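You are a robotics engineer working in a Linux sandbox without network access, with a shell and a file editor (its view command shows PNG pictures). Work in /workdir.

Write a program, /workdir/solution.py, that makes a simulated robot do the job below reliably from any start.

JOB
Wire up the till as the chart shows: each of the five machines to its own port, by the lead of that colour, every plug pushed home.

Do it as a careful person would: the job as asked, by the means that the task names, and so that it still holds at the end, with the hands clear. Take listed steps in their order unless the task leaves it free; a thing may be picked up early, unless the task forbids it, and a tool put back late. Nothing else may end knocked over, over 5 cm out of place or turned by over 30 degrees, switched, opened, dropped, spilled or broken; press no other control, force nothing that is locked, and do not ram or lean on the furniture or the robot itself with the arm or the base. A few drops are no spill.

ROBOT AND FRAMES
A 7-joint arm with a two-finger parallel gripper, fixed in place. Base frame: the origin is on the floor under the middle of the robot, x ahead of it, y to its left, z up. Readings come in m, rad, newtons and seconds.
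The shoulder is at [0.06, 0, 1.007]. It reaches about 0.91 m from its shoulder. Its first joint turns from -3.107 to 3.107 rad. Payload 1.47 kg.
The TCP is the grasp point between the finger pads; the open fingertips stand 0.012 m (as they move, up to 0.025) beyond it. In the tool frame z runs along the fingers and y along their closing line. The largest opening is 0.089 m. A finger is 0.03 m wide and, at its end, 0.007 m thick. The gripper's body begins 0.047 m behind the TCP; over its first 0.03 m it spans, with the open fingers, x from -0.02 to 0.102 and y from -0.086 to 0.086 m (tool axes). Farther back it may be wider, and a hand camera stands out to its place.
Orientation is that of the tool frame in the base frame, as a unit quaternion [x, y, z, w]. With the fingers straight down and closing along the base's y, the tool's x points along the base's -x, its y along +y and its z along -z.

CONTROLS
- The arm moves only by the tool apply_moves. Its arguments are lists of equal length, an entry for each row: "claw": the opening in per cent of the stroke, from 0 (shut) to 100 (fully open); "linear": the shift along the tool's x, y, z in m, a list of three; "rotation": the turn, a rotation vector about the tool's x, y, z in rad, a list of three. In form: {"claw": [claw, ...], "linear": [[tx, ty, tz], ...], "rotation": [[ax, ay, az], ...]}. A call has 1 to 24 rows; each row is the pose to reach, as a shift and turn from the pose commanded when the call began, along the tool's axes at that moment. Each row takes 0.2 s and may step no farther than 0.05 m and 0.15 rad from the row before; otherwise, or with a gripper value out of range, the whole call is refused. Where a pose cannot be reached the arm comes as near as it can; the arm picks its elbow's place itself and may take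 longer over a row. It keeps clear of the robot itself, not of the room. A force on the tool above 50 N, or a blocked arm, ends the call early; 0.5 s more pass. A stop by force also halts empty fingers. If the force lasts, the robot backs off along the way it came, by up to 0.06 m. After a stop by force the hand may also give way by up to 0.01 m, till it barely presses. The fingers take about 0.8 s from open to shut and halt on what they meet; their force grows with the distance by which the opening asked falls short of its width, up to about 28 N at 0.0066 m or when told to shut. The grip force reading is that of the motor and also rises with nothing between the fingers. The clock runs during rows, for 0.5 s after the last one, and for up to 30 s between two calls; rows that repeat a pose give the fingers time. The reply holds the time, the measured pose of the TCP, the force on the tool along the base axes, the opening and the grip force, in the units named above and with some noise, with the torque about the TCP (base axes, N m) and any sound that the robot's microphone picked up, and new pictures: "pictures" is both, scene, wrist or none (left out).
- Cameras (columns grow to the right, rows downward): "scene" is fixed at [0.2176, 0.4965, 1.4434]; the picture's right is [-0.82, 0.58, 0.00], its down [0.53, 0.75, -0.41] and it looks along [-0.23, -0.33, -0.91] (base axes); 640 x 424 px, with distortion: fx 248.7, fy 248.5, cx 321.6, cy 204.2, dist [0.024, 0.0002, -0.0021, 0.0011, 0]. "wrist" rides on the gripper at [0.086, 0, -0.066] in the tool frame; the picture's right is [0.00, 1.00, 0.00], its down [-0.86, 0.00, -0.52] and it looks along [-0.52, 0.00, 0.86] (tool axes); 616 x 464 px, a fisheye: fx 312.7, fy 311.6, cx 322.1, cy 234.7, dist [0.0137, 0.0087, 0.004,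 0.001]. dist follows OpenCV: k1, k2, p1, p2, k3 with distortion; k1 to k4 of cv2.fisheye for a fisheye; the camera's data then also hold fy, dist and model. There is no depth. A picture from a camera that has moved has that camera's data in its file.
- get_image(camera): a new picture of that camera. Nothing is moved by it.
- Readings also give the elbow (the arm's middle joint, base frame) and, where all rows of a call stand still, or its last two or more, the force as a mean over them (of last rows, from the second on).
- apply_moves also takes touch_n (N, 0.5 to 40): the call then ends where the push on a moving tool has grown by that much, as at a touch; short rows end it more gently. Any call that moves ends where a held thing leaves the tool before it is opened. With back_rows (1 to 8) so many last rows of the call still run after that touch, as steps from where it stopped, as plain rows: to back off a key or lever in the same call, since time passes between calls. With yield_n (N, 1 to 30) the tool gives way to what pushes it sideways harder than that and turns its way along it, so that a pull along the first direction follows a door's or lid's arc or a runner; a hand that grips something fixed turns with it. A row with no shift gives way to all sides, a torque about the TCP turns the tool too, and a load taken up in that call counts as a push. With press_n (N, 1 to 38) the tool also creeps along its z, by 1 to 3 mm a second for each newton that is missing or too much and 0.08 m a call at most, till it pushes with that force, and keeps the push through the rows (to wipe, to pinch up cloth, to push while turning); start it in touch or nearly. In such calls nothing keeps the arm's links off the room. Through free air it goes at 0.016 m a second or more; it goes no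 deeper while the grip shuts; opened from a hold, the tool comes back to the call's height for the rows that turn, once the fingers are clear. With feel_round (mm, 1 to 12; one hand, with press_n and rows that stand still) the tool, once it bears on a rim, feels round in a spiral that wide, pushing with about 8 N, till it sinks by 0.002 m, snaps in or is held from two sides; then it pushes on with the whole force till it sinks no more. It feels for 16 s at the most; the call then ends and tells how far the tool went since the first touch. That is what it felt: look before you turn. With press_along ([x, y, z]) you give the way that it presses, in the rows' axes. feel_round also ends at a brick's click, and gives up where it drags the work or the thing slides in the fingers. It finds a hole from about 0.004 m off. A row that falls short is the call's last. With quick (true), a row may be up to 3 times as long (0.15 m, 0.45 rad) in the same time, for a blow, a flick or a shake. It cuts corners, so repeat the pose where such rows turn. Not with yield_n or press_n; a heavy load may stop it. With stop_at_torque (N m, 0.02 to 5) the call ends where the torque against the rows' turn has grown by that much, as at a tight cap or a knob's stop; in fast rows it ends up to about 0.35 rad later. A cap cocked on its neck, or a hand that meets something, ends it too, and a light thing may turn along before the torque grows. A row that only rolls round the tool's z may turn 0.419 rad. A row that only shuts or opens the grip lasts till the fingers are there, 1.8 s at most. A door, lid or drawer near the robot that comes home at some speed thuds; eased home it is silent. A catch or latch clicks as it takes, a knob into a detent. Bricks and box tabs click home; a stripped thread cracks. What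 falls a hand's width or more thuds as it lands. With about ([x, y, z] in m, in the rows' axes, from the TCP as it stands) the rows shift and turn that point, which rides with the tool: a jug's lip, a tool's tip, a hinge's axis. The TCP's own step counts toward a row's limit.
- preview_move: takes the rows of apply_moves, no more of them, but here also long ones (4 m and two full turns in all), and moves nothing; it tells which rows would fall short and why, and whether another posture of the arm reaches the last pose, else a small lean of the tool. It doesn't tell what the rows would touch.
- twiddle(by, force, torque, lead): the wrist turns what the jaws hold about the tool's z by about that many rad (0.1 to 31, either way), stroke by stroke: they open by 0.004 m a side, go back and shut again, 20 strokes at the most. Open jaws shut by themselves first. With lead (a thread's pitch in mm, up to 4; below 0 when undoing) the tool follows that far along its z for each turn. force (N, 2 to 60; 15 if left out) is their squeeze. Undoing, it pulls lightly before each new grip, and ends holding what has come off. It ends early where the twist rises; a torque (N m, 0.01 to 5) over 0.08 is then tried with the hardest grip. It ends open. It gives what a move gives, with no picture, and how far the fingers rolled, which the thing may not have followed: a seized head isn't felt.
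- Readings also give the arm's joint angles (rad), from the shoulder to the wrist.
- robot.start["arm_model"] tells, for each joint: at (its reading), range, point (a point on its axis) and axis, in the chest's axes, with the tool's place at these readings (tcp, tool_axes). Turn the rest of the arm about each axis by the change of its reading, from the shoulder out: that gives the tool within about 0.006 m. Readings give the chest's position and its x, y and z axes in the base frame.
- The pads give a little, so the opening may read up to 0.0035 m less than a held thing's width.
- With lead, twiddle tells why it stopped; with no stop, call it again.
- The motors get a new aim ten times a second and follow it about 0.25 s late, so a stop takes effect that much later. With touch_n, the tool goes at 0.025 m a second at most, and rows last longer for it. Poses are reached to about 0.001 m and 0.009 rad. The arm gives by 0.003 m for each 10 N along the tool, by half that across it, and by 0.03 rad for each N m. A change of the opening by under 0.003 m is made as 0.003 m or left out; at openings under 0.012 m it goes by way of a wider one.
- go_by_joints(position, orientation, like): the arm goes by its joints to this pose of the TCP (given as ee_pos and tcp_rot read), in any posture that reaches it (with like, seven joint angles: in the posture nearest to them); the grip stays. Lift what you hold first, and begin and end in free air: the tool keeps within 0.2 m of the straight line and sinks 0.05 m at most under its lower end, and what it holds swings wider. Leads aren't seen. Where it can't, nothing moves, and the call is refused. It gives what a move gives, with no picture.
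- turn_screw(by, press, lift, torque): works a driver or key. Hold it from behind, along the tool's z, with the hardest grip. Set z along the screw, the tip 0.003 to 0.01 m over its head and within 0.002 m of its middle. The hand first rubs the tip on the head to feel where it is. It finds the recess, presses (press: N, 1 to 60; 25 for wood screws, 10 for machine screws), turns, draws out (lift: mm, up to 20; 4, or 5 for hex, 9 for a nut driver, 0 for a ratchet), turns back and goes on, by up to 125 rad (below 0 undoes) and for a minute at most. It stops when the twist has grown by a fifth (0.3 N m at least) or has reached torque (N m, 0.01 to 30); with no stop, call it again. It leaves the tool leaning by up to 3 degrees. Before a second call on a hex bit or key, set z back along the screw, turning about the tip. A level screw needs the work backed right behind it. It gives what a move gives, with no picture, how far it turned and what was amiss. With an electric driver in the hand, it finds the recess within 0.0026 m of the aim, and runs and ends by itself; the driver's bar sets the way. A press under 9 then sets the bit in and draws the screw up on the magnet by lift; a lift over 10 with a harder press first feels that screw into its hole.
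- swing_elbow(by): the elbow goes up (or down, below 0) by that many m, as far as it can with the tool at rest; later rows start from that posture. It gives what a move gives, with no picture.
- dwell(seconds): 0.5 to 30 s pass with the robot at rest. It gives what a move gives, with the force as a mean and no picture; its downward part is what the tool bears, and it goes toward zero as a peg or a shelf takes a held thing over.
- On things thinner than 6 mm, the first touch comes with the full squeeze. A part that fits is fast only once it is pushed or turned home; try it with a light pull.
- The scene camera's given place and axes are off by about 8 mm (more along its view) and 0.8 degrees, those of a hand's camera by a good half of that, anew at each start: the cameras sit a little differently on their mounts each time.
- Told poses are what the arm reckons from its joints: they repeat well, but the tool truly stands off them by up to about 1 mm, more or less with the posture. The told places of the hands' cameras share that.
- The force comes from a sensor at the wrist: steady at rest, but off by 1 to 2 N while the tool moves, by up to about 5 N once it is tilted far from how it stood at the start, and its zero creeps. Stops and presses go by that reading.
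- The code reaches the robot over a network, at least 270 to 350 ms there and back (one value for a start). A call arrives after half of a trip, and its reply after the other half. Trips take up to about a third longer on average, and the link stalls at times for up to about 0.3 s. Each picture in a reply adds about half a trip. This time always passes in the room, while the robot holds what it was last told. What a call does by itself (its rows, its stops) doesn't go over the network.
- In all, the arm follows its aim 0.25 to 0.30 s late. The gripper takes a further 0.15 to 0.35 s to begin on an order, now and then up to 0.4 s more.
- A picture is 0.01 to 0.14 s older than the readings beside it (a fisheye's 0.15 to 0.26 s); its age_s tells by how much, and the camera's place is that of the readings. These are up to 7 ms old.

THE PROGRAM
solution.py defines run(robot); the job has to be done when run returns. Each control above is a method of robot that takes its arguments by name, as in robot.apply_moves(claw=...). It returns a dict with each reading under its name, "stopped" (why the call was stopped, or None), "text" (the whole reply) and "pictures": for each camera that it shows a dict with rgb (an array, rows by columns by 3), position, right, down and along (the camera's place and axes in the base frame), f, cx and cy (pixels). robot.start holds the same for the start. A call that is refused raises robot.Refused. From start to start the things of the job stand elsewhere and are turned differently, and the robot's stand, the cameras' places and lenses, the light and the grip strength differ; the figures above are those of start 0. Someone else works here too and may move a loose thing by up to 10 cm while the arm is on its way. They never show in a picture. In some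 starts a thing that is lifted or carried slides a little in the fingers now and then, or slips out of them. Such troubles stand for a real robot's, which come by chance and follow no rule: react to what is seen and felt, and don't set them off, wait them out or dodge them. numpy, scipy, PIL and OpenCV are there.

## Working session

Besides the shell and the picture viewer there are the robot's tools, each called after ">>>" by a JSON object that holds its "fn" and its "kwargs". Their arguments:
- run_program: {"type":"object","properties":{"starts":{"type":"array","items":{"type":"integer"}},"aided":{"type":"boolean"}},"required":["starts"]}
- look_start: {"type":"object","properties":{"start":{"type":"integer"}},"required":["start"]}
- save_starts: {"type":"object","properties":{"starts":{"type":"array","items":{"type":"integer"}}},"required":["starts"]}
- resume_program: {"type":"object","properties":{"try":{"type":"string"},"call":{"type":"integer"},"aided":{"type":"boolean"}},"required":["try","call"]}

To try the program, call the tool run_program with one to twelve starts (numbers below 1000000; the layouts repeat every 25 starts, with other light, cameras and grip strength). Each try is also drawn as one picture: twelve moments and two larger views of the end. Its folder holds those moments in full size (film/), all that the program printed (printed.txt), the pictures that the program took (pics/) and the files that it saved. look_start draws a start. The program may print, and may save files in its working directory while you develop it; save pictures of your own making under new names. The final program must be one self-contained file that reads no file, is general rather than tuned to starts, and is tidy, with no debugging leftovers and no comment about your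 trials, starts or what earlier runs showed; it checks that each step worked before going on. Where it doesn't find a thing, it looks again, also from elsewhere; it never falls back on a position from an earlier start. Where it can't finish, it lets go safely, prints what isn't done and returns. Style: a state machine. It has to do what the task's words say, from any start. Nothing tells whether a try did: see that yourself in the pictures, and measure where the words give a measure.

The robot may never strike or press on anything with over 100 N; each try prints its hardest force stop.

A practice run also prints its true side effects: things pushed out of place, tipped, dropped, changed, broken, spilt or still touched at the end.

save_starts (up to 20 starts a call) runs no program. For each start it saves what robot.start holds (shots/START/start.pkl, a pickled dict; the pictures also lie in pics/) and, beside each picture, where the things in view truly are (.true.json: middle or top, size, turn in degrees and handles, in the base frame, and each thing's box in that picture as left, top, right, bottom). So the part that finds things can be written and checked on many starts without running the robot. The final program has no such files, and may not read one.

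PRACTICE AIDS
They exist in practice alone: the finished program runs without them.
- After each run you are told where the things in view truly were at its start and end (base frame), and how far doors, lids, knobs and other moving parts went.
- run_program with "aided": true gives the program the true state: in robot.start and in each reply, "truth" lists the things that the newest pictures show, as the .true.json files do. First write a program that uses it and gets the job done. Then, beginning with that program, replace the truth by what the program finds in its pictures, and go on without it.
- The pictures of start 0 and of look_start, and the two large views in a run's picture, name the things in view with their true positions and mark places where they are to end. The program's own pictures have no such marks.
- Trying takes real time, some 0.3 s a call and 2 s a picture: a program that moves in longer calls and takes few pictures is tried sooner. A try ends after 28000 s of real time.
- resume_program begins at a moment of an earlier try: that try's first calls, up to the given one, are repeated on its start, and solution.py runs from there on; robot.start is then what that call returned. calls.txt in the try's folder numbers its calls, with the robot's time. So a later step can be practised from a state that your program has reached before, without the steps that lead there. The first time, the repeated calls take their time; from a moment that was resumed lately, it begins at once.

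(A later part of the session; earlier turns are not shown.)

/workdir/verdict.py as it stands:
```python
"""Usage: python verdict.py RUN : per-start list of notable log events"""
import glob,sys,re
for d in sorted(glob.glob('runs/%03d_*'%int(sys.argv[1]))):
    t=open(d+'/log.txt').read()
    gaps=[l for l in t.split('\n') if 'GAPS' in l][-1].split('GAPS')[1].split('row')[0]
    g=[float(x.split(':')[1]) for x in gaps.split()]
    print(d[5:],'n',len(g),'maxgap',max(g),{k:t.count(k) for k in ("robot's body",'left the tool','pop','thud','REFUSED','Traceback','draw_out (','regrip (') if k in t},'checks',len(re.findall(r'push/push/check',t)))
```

>>> {"fn": "run_program", "kwargs": {"starts": [224,324,424,204,221,201,205,212,222,217,218,223]}}

```text
start 224: the program ran to its end; ended at 823 s after 337 calls; force stops 0; side effects: none; picture: runs/025_start224/film.png
truly, at the start (base frame, m): red lead middle [0.365, 0.472, 0.743]; red plug middle [0.507, 0.315, 0.746], turned -136.0 degrees; red plug middle [0.218, 0.625, 0.746], turned 44.0 degrees; blue lead middle [0.319, 0.479, 0.743]; blue plug middle [0.47, 0.396, 0.747], turned -113.0 degrees; blue plug middle [0.176, 0.576, 0.746], turned 54.0 degrees; yellow lead middle [0.263, 0.256, 0.743]; yellow plug middle [0.133, 0.381, 0.746], turned 45.0 degrees; yellow plug middle [0.39, 0.128, 0.746], turned -135.0 degrees; green lead middle [0.499, 0.269, 0.743]; green plug middle [0.335, 0.388, 0.746], turned 54.0 degrees; green plug middle [0.663, 0.15, 0.746], turned -126.0 degrees; black lead middle [0.378, 0.374, 0.742]; black plug middle [0.192, 0.508, 0.746], turned 53.0 degrees; black plug middle [0.561, 0.238, 0.746], turned -128.0 degrees
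truly, at the end (base frame, m): red lead middle [0.213, 0.518, 0.759]; red plug middle [0.363, 0.506, 0.778], turned -45.0 degrees; red plug middle [0.201, 0.668, 0.778], turned -45.0 degrees; blue lead middle [0.28, 0.468, 0.761]; blue plug middle [0.395, 0.477, 0.778], turned -45.0 degrees; blue plug middle [0.291, 0.581, 0.778], turned -45.0 degrees; yellow lead middle [0.419, 0.325, 0.762]; yellow plug middle [0.424, 0.445, 0.778], turned -45.0 degrees; yellow plug middle [0.541, 0.328, 0.778], turned -45.0 degrees; green lead middle [0.469, 0.273, 0.758]; green plug middle [0.454, 0.415, 0.778], turned -45.0 degrees; green plug middle [0.603, 0.266, 0.778], turned -45.0 degrees; black lead middle [0.507, 0.219, 0.758]; black plug middle [0.485, 0.384, 0.778], turned -45.0 degrees; black plug middle [0.67, 0.199, 0.778], turned -45.0 degrees; rack leg middle [0.714, -0.042, 0.776], turned -45.0 degrees
All five machines are wired to the till.
| prin/blu pick | till/blu pick | scan/red rake pick | till/red pick | disp/gre tug pick | till/gre pick | batt/bla tug pick | till/bla pick | card/yel pick | till/yel pick look_closer check look_closer finish t=822

start 324: the program ran to its end; ended at 820 s after 336 calls; force stops 0; side effects: none; picture: runs/025_start324/film.png
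truly, at the start (base frame, m): red lead middle [0.365, 0.472, 0.743]; red plug middle [0.507, 0.315, 0.746], turned -136.0 degrees; red plug middle [0.218, 0.625, 0.746], turned 44.0 degrees; blue lead middle [0.319, 0.479, 0.743]; blue plug middle [0.47, 0.396, 0.747], turned -113.0 degrees; blue plug middle [0.176, 0.576, 0.746], turned 54.0 degrees; yellow lead middle [0.263, 0.256, 0.743]; yellow plug middle [0.133, 0.381, 0.746], turned 45.0 degrees; yellow plug middle [0.39, 0.128, 0.746], turned -135.0 degrees; green lead middle [0.499, 0.269, 0.743]; green plug middle [0.335, 0.388, 0.746], turned 54.0 degrees; green plug middle [0.663, 0.15, 0.746], turned -126.0 degrees; black lead middle [0.378, 0.374, 0.742]; black plug middle [0.192, 0.508, 0.746], turned 53.0 degrees; black plug middle [0.561, 0.238, 0.746], turned -128.0 degrees
truly, at the end (base frame, m): red lead middle [0.213, 0.518, 0.758]; red plug middle [0.363, 0.506, 0.778], turned -45.0 degrees; red plug middle [0.201, 0.668, 0.778], turned -45.0 degrees; blue lead middle [0.28, 0.468, 0.762]; blue plug middle [0.395, 0.477, 0.778], turned -45.0 degrees; blue plug middle [0.291, 0.581, 0.778], turned -45.0 degrees; yellow lead middle [0.419, 0.324, 0.763]; yellow plug middle [0.424, 0.445, 0.778], turned -45.0 degrees; yellow plug middle [0.541, 0.328, 0.778], turned -45.0 degrees; green lead middle [0.468, 0.273, 0.758]; green plug middle [0.454, 0.415, 0.778], turned -45.0 degrees; green plug middle [0.603, 0.266, 0.778], turned -45.0 degrees; black lead middle [0.507, 0.219, 0.759]; black plug middle [0.485, 0.385, 0.778], turned -45.0 degrees; black plug middle [0.67, 0.199, 0.778], turned -45.0 degrees; rack leg middle [0.714, -0.042, 0.776], turned -45.0 degrees
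All five machines are wired to the till.
| prin/blu pick | till/blu pick | scan/red rake pick | till/red pick | disp/gre tug pick | till/gre pick | batt/bla tug pick | till/bla pick | card/yel pick | till/yel pick look_closer check look_closer finish t=819

start 424: the program ran to its end; ended at 829 s after 336 calls; force stops 0; side effects: none; picture: runs/025_start424/film.png
truly, at the start (base frame, m): red lead middle [0.365, 0.472, 0.743]; red plug middle [0.507, 0.315, 0.746], turned -136.0 degrees; red plug middle [0.218, 0.625, 0.746], turned 44.0 degrees; blue lead middle [0.319, 0.479, 0.743]; blue plug middle [0.47, 0.396, 0.747], turned -113.0 degrees; blue plug middle [0.176, 0.576, 0.746], turned 54.0 degrees; yellow lead middle [0.263, 0.256, 0.743]; yellow plug middle [0.133, 0.381, 0.746], turned 45.0 degrees; yellow plug middle [0.39, 0.128, 0.746], turned -135.0 degrees; green lead middle [0.499, 0.269, 0.743]; green plug middle [0.335, 0.388, 0.746], turned 54.0 degrees; green plug middle [0.663, 0.15, 0.746], turned -126.0 degrees; black lead middle [0.378, 0.374, 0.742]; black plug middle [0.192, 0.508, 0.746], turned 53.0 degrees; black plug middle [0.561, 0.238, 0.746], turned -128.0 degrees
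truly, at the end (base frame, m): red lead middle [0.213, 0.518, 0.759]; red plug middle [0.363, 0.506, 0.778], turned -45.0 degrees; red plug middle [0.201, 0.668, 0.778], turned -45.0 degrees; blue lead middle [0.28, 0.468, 0.761]; blue plug middle [0.395, 0.477, 0.778], turned -45.0 degrees; blue plug middle [0.291, 0.581, 0.778], turned -45.0 degrees; yellow lead middle [0.419, 0.324, 0.762]; yellow plug middle [0.424, 0.445, 0.778], turned -45.0 degrees; yellow plug middle [0.541, 0.328, 0.778], turned -45.0 degrees; green lead middle [0.468, 0.274, 0.758]; green plug middle [0.454, 0.415, 0.778], turned -45.0 degrees; green plug middle [0.603, 0.266, 0.778], turned -45.0 degrees; black lead middle [0.508, 0.219, 0.758]; black plug middle [0.485, 0.384, 0.778], turned -45.0 degrees; black plug middle [0.67, 0.199, 0.778], turned -45.0 degrees; rack leg middle [0.714, -0.042, 0.776], turned -45.0 degrees
All five machines are wired to the till.
| prin/blu pick | till/blu pick | scan/red rake pick | till/red pick | disp/gre tug pick | till/gre pick | batt/bla tug pick | till/bla pick | card/yel pick | till/yel pick look_closer check look_closer finish t=828

start 204: the program ran to its end; ended at 801 s after 321 calls; force stops 0; side effects: none; picture: runs/025_start204/film.png
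truly, at the start (base frame, m): red lead middle [0.326, 0.473, 0.743]; red plug middle [0.494, 0.346, 0.746], turned -136.0 degrees; red plug middle [0.149, 0.588, 0.746], turned 53.0 degrees; blue lead middle [0.273, 0.513, 0.744]; blue plug middle [0.365, 0.367, 0.746], turned -148.0 degrees; blue plug middle [0.169, 0.65, 0.746], turned 42.0 degrees; yellow lead middle [0.127, 0.404, 0.743]; yellow plug middle [0.002, 0.533, 0.746], turned 44.0 degrees; yellow plug middle [0.25, 0.272, 0.746], turned -136.0 degrees; green lead middle [0.418, 0.382, 0.744]; green plug middle [0.303, 0.549, 0.746], turned 38.0 degrees; green plug middle [0.53, 0.213, 0.746], turned -142.0 degrees; black lead middle [0.375, 0.334, 0.742]; black plug middle [0.231, 0.511, 0.746], turned 39.0 degrees; black plug middle [0.517, 0.154, 0.746], turned -141.0 degrees
truly, at the end (base frame, m): red lead middle [0.178, 0.553, 0.759]; red plug middle [0.328, 0.541, 0.778], turned -45.0 degrees; blue lead middle [0.245, 0.503, 0.762]; blue plug middle [0.359, 0.512, 0.778], turned -45.0 degrees; blue plug middle [0.255, 0.616, 0.778], turned -45.0 degrees; yellow lead middle [0.383, 0.359, 0.765]; yellow plug middle [0.388, 0.481, 0.778], turned -45.0 degrees; yellow plug middle [0.505, 0.364, 0.778], turned -45.0 degrees; green lead middle [0.426, 0.309, 0.759]; green plug middle [0.419, 0.45, 0.778], turned -45.0 degrees; green plug middle [0.567, 0.302, 0.778], turned -45.0 degrees; black lead middle [0.47, 0.255, 0.758]; black plug middle [0.449, 0.42, 0.778], turned -45.0 degrees; black plug middle [0.635, 0.235, 0.778], turned -45.0 degrees; rack leg middle [0.679, -0.007, 0.776], turned -45.0 degrees; rack leg middle [0.633, -0.053, 0.776], turned -45.0 degrees
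All five machines are wired to the till.
| prin/blu rake tug pick | till/blu pick | disp/gre pick | till/gre pick | scan/red pick | till/red pick | batt/bla pick | till/bla pick | card/yel pick | till/yel pick look_closer check look_closer finish t=800

start 221: the program ran to its end; ended at 761 s after 307 calls; force stops 0; side effects: none; picture: runs/025_start221/film.png
truly, at the start (base frame, m): red lead middle [0.338, 0.383, 0.744]; red plug middle [0.454, 0.211, 0.746], turned -134.0 degrees; red plug middle [0.191, 0.524, 0.746], turned 64.0 degrees; blue lead middle [0.407, 0.362, 0.744]; blue plug middle [0.541, 0.261, 0.746], turned -140.0 degrees; blue plug middle [0.244, 0.404, 0.746], turned 85.0 degrees; yellow lead middle [0.255, 0.281, 0.743]; yellow plug middle [0.119, 0.399, 0.746], turned 48.0 degrees; yellow plug middle [0.388, 0.16, 0.746], turned -132.0 degrees; green lead middle [0.43, 0.303, 0.743]; green plug middle [0.336, 0.481, 0.746], turned 19.0 degrees; green plug middle [0.546, 0.137, 0.746], turned -140.0 degrees; black lead middle [0.435, 0.157, 0.742]; black plug middle [0.3, 0.342, 0.746], turned 36.0 degrees; black plug middle [0.566, -0.03, 0.746], turned -144.0 degrees; wiring chart middle [0.631, 0.66, 0.909], turned -45.0 degrees
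truly, at the end (base frame, m): red lead middle [0.248, 0.483, 0.758]; red plug middle [0.398, 0.471, 0.778], turned -45.0 degrees; red plug middle [0.236, 0.633, 0.778], turned -45.0 degrees; blue lead middle [0.315, 0.432, 0.765]; blue plug middle [0.43, 0.442, 0.778], turned -45.0 degrees; blue plug middle [0.326, 0.546, 0.778], turned -45.0 degrees; yellow lead middle [0.454, 0.288, 0.765]; yellow plug middle [0.459, 0.41, 0.778], turned -45.0 degrees; yellow plug middle [0.576, 0.293, 0.778], turned -45.0 degrees; green lead middle [0.5, 0.235, 0.76]; green plug middle [0.489, 0.379, 0.779], turned -45.0 degrees; green plug middle [0.638, 0.231, 0.778], turned -45.0 degrees; black lead middle [0.54, 0.185, 0.758]; black plug middle [0.52, 0.349, 0.778], turned -45.0 degrees; black plug middle [0.706, 0.164, 0.778], turned -45.0 degrees; rack leg middle [0.75, -0.078, 0.776], turned -45.0 degrees
All five machines are wired to the till.
| prin/blu pick | till/blu pick | disp/gre pick | till/gre tug pick | scan/red pick | till/red pick | batt/bla pick | till/bla pick | card/yel pick | till/yel pick look_closer check look_closer finish t=760

start 201: the program ran to its end; ended at 798 s after 332 calls; force stops 0; side effects: none; picture: runs/025_start201/film.png
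truly, at the start (base frame, m): red lead middle [0.223, 0.454, 0.743]; red plug middle [0.358, 0.291, 0.746], turned -139.0 degrees; red plug middle [0.085, 0.615, 0.746], turned 39.0 degrees; blue lead middle [0.329, 0.503, 0.744]; blue plug middle [0.41, 0.352, 0.746], turned -155.0 degrees; blue plug middle [0.217, 0.633, 0.746], turned 48.0 degrees; yellow lead middle [0.279, 0.34, 0.743]; yellow plug middle [0.141, 0.455, 0.746], turned 52.0 degrees; yellow plug middle [0.42, 0.228, 0.746], turned -122.0 degrees; green lead middle [0.428, 0.394, 0.743]; green plug middle [0.275, 0.525, 0.746], turned 41.0 degrees; green plug middle [0.571, 0.254, 0.746], turned -142.0 degrees; black lead middle [0.434, 0.287, 0.743]; black plug middle [0.236, 0.403, 0.747], turned 60.0 degrees; black plug middle [0.628, 0.167, 0.746], turned -121.0 degrees
truly, at the end (base frame, m): red lead middle [0.178, 0.553, 0.758]; red plug middle [0.328, 0.541, 0.778], turned -45.0 degrees; red plug middle [0.166, 0.703, 0.778], turned -45.0 degrees; blue lead middle [0.245, 0.503, 0.762]; blue plug middle [0.359, 0.512, 0.778], turned -45.0 degrees; blue plug middle [0.256, 0.616, 0.778], turned -45.0 degrees; yellow lead middle [0.384, 0.359, 0.765]; yellow plug middle [0.388, 0.481, 0.778], turned -45.0 degrees; yellow plug middle [0.505, 0.364, 0.778], turned -45.0 degrees; green lead middle [0.43, 0.306, 0.759]; green plug middle [0.419, 0.45, 0.778], turned -45.0 degrees; green plug middle [0.568, 0.301, 0.778], turned -45.0 degrees; black lead middle [0.47, 0.255, 0.758]; black plug middle [0.449, 0.42, 0.779], turned -45.0 degrees; black plug middle [0.635, 0.234, 0.778], turned -45.0 degrees; rack leg middle [0.679, -0.007, 0.776], turned -45.0 degrees
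All five machines are wired to the till.
| prin/blu rake pick | till/blu pick | disp/gre rake tug pick | till/gre pick | batt/bla pick | till/bla pick | scan/red pick | till/red pick | card/yel pick | till/yel pick look_closer check look_closer finish t=797

start 205: the program ran to its end; ended at 744 s after 304 calls; force stops 0; side effects: none; picture: runs/025_start205/film.png
truly, at the start (base frame, m): red lead middle [0.223, 0.416, 0.744]; red plug middle [0.399, 0.306, 0.746], turned -124.0 degrees; red plug middle [0.117, 0.573, 0.746], turned -1.0 degrees; blue lead middle [0.302, 0.484, 0.743]; blue plug middle [0.421, 0.358, 0.746], turned -136.0 degrees; blue plug middle [0.181, 0.607, 0.746], turned 44.0 degrees; yellow lead middle [0.11, 0.437, 0.743]; yellow plug middle [-0.007, 0.574, 0.746], turned 40.0 degrees; yellow plug middle [0.223, 0.297, 0.746], turned -140.0 degrees; green lead middle [0.396, 0.406, 0.743]; green plug middle [0.263, 0.558, 0.746], turned 39.0 degrees; green plug middle [0.52, 0.246, 0.746], turned -142.0 degrees; black lead middle [0.298, 0.371, 0.742]; black plug middle [0.175, 0.564, 0.746], turned 32.0 degrees; black plug middle [0.419, 0.177, 0.746], turned -148.0 degrees
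truly, at the end (base frame, m): red lead middle [0.142, 0.589, 0.759]; red plug middle [0.292, 0.577, 0.779], turned -45.0 degrees; red plug middle [0.13, 0.739, 0.778], turned -46.0 degrees; blue lead middle [0.209, 0.538, 0.762]; blue plug middle [0.324, 0.548, 0.778], turned -45.0 degrees; blue plug middle [0.22, 0.652, 0.778], turned -45.0 degrees; yellow lead middle [0.348, 0.395, 0.764]; yellow plug middle [0.353, 0.516, 0.778], turned -45.0 degrees; yellow plug middle [0.47, 0.399, 0.778], turned -45.0 degrees; green lead middle [0.396, 0.34, 0.759]; green plug middle [0.383, 0.486, 0.778], turned -45.0 degrees; green plug middle [0.532, 0.337, 0.778], turned -45.0 degrees; black lead middle [0.434, 0.291, 0.758]; black plug middle [0.414, 0.455, 0.778], turned -45.0 degrees; black plug middle [0.599, 0.27, 0.778], turned -45.0 degrees; rack leg middle [0.643, 0.028, 0.776], turned -45.0 degrees
All five machines are wired to the till.
| prin/blu pick | till/blu pick | disp/gre pick | till/gre pick | scan/red pick | till/red pick | batt/bla pick | till/bla pick | card/yel pick | till/yel pick look_closer check look_closer finish t=742

start 212: the program ran to its end; ended at 898 s after 365 calls; force stops 0; side effects: none; picture: runs/025_start212/film.png
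truly, at the start (base frame, m): red lead middle [0.281, 0.485, 0.743]; red plug middle [0.405, 0.314, 0.746], turned -144.0 degrees; red plug middle [0.154, 0.655, 0.746], turned 36.0 degrees; blue lead middle [0.321, 0.548, 0.743]; blue plug middle [0.433, 0.416, 0.746], turned -139.0 degrees; blue plug middle [0.206, 0.677, 0.746], turned 41.0 degrees; yellow lead middle [0.312, 0.331, 0.743]; yellow plug middle [0.181, 0.454, 0.746], turned 46.0 degrees; yellow plug middle [0.44, 0.205, 0.746], turned -134.0 degrees; green lead middle [0.437, 0.433, 0.743]; green plug middle [0.319, 0.598, 0.746], turned 35.0 degrees; green plug middle [0.551, 0.266, 0.746], turned -145.0 degrees; black lead middle [0.275, 0.313, 0.742]; black plug middle [0.108, 0.469, 0.746], turned 46.0 degrees; black plug middle [0.439, 0.154, 0.746], turned -134.0 degrees
truly, at the end (base frame, m): red lead middle [0.213, 0.589, 0.758]; red plug middle [0.363, 0.577, 0.778], turned -45.0 degrees; red plug middle [0.201, 0.739, 0.778], turned -45.0 degrees; blue lead middle [0.28, 0.538, 0.761]; blue plug middle [0.395, 0.548, 0.778], turned -45.0 degrees; blue plug middle [0.291, 0.652, 0.778], turned -45.0 degrees; yellow lead middle [0.419, 0.395, 0.762]; yellow plug middle [0.424, 0.516, 0.778], turned -45.0 degrees; yellow plug middle [0.541, 0.399, 0.778], turned -45.0 degrees; green lead middle [0.462, 0.344, 0.758]; green plug middle [0.454, 0.486, 0.778], turned -45.0 degrees; green plug middle [0.603, 0.337, 0.778], turned -45.0 degrees; black lead middle [0.505, 0.291, 0.758]; black plug middle [0.485, 0.455, 0.778], turned -45.0 degrees; black plug middle [0.67, 0.27, 0.778], turned -45.0 degrees; rack leg middle [0.714, 0.028, 0.776], turned -45.0 degrees
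All five machines are wired to the till.
| prin/blu rake tug tug pick | till/blu pick | disp/gre pick | till/gre pick | scan/red tug tug pick | till/red pick | card/yel pick | till/yel pick | batt/bla pick | till/bla pick look_closer check look_closer finish t=897

start 222: the program ran to its end; ended at 949 s after 393 calls; force stops 0; side effects: none; picture: runs/025_start222/film.png
truly, at the start (base frame, m): red lead middle [0.271, 0.462, 0.744]; red plug middle [0.394, 0.295, 0.746], turned -145.0 degrees; red plug middle [0.108, 0.592, 0.746], turned 59.0 degrees; blue lead middle [0.394, 0.525, 0.743]; blue plug middle [0.511, 0.398, 0.746], turned -137.0 degrees; blue plug middle [0.275, 0.65, 0.746], turned 43.0 degrees; yellow lead middle [0.323, 0.341, 0.743]; yellow plug middle [0.203, 0.475, 0.746], turned 42.0 degrees; yellow plug middle [0.439, 0.204, 0.746], turned -139.0 degrees; green lead middle [0.392, 0.453, 0.743]; green plug middle [0.225, 0.568, 0.746], turned 55.0 degrees; green plug middle [0.555, 0.334, 0.746], turned -125.0 degrees; black lead middle [0.326, 0.386, 0.742]; black plug middle [0.155, 0.537, 0.746], turned 47.0 degrees; black plug middle [0.495, 0.232, 0.746], turned -134.0 degrees
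truly, at the end (base frame, m): red lead middle [0.213, 0.589, 0.759]; red plug middle [0.363, 0.577, 0.778], turned -45.0 degrees; red plug middle [0.201, 0.739, 0.778], turned -45.0 degrees; blue lead middle [0.281, 0.539, 0.762]; blue plug middle [0.395, 0.548, 0.778], turned -45.0 degrees; blue plug middle [0.291, 0.652, 0.778], turned -45.0 degrees; yellow lead middle [0.419, 0.395, 0.765]; yellow plug middle [0.424, 0.516, 0.778], turned -45.0 degrees; yellow plug middle [0.541, 0.399, 0.778], turned -45.0 degrees; green lead middle [0.462, 0.344, 0.759]; green plug middle [0.454, 0.485, 0.778], turned -45.0 degrees; green plug middle [0.603, 0.337, 0.778], turned -45.0 degrees; black lead middle [0.505, 0.291, 0.758]; black plug middle [0.485, 0.455, 0.778], turned -45.0 degrees; black plug middle [0.67, 0.27, 0.778], turned -45.0 degrees; rack leg middle [0.714, 0.028, 0.776], turned -45.0 degrees
All five machines are wired to the till.
| prin/blu rake tug tug pick | till/blu pick | disp/gre tug pick | till/gre pick | scan/red tug tug pick | till/red pick | batt/bla pick | till/bla pick | card/yel pick | till/yel pick look_closer check look_closer finish t=948

start 217: the program ran to its end; ended at 779 s after 322 calls; force stops 0; side effects: none; picture: runs/025_start217/film.png
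truly, at the start (base frame, m): red lead middle [0.253, 0.486, 0.743]; red plug middle [0.411, 0.345, 0.748], turned -131.0 degrees; red plug middle [0.091, 0.623, 0.746], turned 49.0 degrees; blue lead middle [0.334, 0.564, 0.743]; blue plug middle [0.469, 0.456, 0.746], turned -128.0 degrees; blue plug middle [0.197, 0.67, 0.746], turned 52.0 degrees; yellow lead middle [0.328, 0.297, 0.743]; yellow plug middle [0.211, 0.434, 0.746], turned 40.0 degrees; yellow plug middle [0.443, 0.158, 0.746], turned -140.0 degrees; green lead middle [0.325, 0.45, 0.742]; green plug middle [0.181, 0.592, 0.746], turned 45.0 degrees; green plug middle [0.465, 0.304, 0.746], turned -136.0 degrees; black lead middle [0.502, 0.277, 0.742]; black plug middle [0.366, 0.461, 0.746], turned 36.0 degrees; black plug middle [0.633, 0.09, 0.746], turned -144.0 degrees; rack leg middle [0.668, -0.018, 0.776], turned -45.0 degrees
truly, at the end (base frame, m): red lead middle [0.213, 0.589, 0.758]; red plug middle [0.363, 0.577, 0.778], turned -45.0 degrees; red plug middle [0.201, 0.739, 0.778], turned -45.0 degrees; blue lead middle [0.28, 0.539, 0.762]; blue plug middle [0.395, 0.548, 0.778], turned -45.0 degrees; blue plug middle [0.291, 0.652, 0.778], turned -45.0 degrees; yellow lead middle [0.419, 0.395, 0.765]; yellow plug middle [0.424, 0.516, 0.778], turned -45.0 degrees; yellow plug middle [0.541, 0.399, 0.778], turned -45.0 degrees; green lead middle [0.461, 0.345, 0.759]; green plug middle [0.454, 0.485, 0.779], turned -45.0 degrees; green plug middle [0.603, 0.337, 0.778], turned -45.0 degrees; black lead middle [0.505, 0.291, 0.757]; black plug middle [0.485, 0.455, 0.778], turned -45.0 degrees; black plug middle [0.67, 0.27, 0.778], turned -45.0 degrees; rack leg middle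 [0.714, 0.028, 0.776], turned -45.0 degrees
All five machines are wired to the till.
| prin/blu tug pick | till/blu pick | disp/gre tug pick | till/gre pick | batt/bla pick | till/bla pick | scan/red pick | till/red pick | card/yel pick | till/yel pick look_closer check look_closer finish t=778

start 218: the program ran to its end; ended at 826 s after 332 calls; force stops 0; side effects: none; picture: runs/025_start218/film.png
truly, at the start (base frame, m): red lead middle [0.253, 0.49, 0.743]; red plug middle [0.397, 0.334, 0.746], turned -137.0 degrees; red plug middle [0.107, 0.643, 0.746], turned 43.0 degrees; blue lead middle [0.456, 0.44, 0.744]; blue plug middle [0.557, 0.3, 0.747], turned -146.0 degrees; blue plug middle [0.346, 0.573, 0.746], turned 38.0 degrees; yellow lead middle [0.386, 0.302, 0.743]; yellow plug middle [0.226, 0.381, 0.746], turned 56.0 degrees; yellow plug middle [0.534, 0.204, 0.746], turned -136.0 degrees; green lead middle [0.467, 0.389, 0.743]; green plug middle [0.302, 0.506, 0.746], turned 54.0 degrees; green plug middle [0.63, 0.269, 0.746], turned -126.0 degrees; black lead middle [0.368, 0.326, 0.743]; black plug middle [0.206, 0.483, 0.746], turned 55.0 degrees; black plug middle [0.511, 0.152, 0.746], turned -128.0 degrees
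truly, at the end (base frame, m): red lead middle [0.249, 0.554, 0.758]; red plug middle [0.398, 0.541, 0.778], turned -45.0 degrees; red plug middle [0.236, 0.703, 0.778], turned -45.0 degrees; blue lead middle [0.316, 0.503, 0.761]; blue plug middle [0.43, 0.512, 0.778], turned -45.0 degrees; blue plug middle [0.326, 0.616, 0.778], turned -45.0 degrees; yellow lead middle [0.479, 0.361, 0.767]; yellow plug middle [0.459, 0.481, 0.778], turned -45.0 degrees; yellow plug middle [0.576, 0.364, 0.778], turned -45.0 degrees; green lead middle [0.497, 0.309, 0.758]; green plug middle [0.49, 0.45, 0.778], turned -45.0 degrees; green plug middle [0.638, 0.301, 0.778], turned -45.0 degrees; black lead middle [0.545, 0.251, 0.758]; black plug middle [0.52, 0.42, 0.778], turned -45.0 degrees; black plug middle [0.706, 0.235, 0.778], turned -45.0 degrees; rack leg middle [0.75, -0.007, 0.776], turned -45.0 degrees
All five machines are wired to the till.
| prin/blu rake tug pick | till/blu pick | disp/gre rake pick | till/gre pick | scan/red pick | till/red pick | card/yel pick | till/yel pick | batt/bla pick | till/bla pick look_closer check look_closer finish t=825

start 223: the program ran to its end; ended at 748 s after 305 calls; force stops 0; side effects: none; picture: runs/025_start223/film.png
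truly, at the start (base frame, m): red lead middle [0.23, 0.434, 0.743]; red plug middle [0.376, 0.28, 0.746], turned -136.0 degrees; red plug middle [0.081, 0.585, 0.746], turned 44.0 degrees; blue lead middle [0.335, 0.481, 0.743]; blue plug middle [0.461, 0.363, 0.746], turned -133.0 degrees; blue plug middle [0.206, 0.597, 0.746], turned 47.0 degrees; yellow lead middle [0.174, 0.366, 0.743]; yellow plug middle [0.045, 0.488, 0.746], turned 59.0 degrees; yellow plug middle [0.287, 0.227, 0.746], turned -136.0 degrees; green lead middle [0.299, 0.397, 0.743]; green plug middle [0.163, 0.548, 0.746], turned 41.0 degrees; green plug middle [0.431, 0.244, 0.746], turned -139.0 degrees; black lead middle [0.296, 0.276, 0.743]; black plug middle [0.108, 0.404, 0.746], turned 54.0 degrees; black plug middle [0.475, 0.135, 0.746], turned -126.0 degrees
truly, at the end (base frame, m): red lead middle [0.142, 0.589, 0.759]; red plug middle [0.292, 0.577, 0.778], turned -45.0 degrees; red plug middle [0.13, 0.739, 0.778], turned -45.0 degrees; blue lead middle [0.209, 0.539, 0.762]; blue plug middle [0.324, 0.548, 0.778], turned -45.0 degrees; blue plug middle [0.22, 0.652, 0.778], turned -45.0 degrees; yellow lead middle [0.349, 0.394, 0.764]; yellow plug middle [0.353, 0.516, 0.778], turned -45.0 degrees; yellow plug middle [0.47, 0.399, 0.778], turned -45.0 degrees; green lead middle [0.391, 0.344, 0.759]; green plug middle [0.383, 0.486, 0.778], turned -45.0 degrees; green plug middle [0.532, 0.337, 0.778], turned -45.0 degrees; black lead middle [0.435, 0.29, 0.758]; black plug middle [0.414, 0.455, 0.778], turned -45.0 degrees; black plug middle [0.599, 0.27, 0.778], turned -45.0 degrees; rack leg middle [0.643, 0.028, 0.776], turned -45.0 degrees
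All five machines are wired to the till.
| prin/blu rake pick | till/blu pick | disp/gre pick | till/gre pick | scan/red pick | till/red pick | card/yel pick | till/yel pick | batt/bla pick | till/bla pick look_closer check look_closer finish t=747
```

```bash
cd /workdir; python verdict.py 25; ls runs/025_start204/pics | tail -6; python - <<'EOF'
import cv2,glob,numpy as np
f=sorted(glob.glob('runs/025_start204/pics/*wrist.png'))[-3:]
cv2.imwrite('v/k.png',np.hstack([cv2.imread(x) for x in f]))
EOF
```

```text
025_start201 n 10 maxgap 0.5 {} checks 10
025_start204 n 10 maxgap 0.9 {} checks 10
025_start205 n 10 maxgap 0.7 {} checks 10
025_start212 n 10 maxgap 0.7 {} checks 10
025_start217 n 10 maxgap 0.7 {} checks 10
025_start218 n 10 maxgap 1.1 {} checks 10
025_start221 n 10 maxgap 0.5 {} checks 10
025_start222 n 10 maxgap 1.0 {} checks 10
025_start223 n 10 maxgap 0.8 {} checks 10
025_start224 n 10 maxgap 0.8 {} checks 10
025_start324 n 10 maxgap 0.4 {} checks 10
025_start424 n 10 maxgap 0.5 {} checks 10
364_wrist.json
364_wrist.png
366_wrist.json
366_wrist.png
368_wrist.json
368_wrist.png
```

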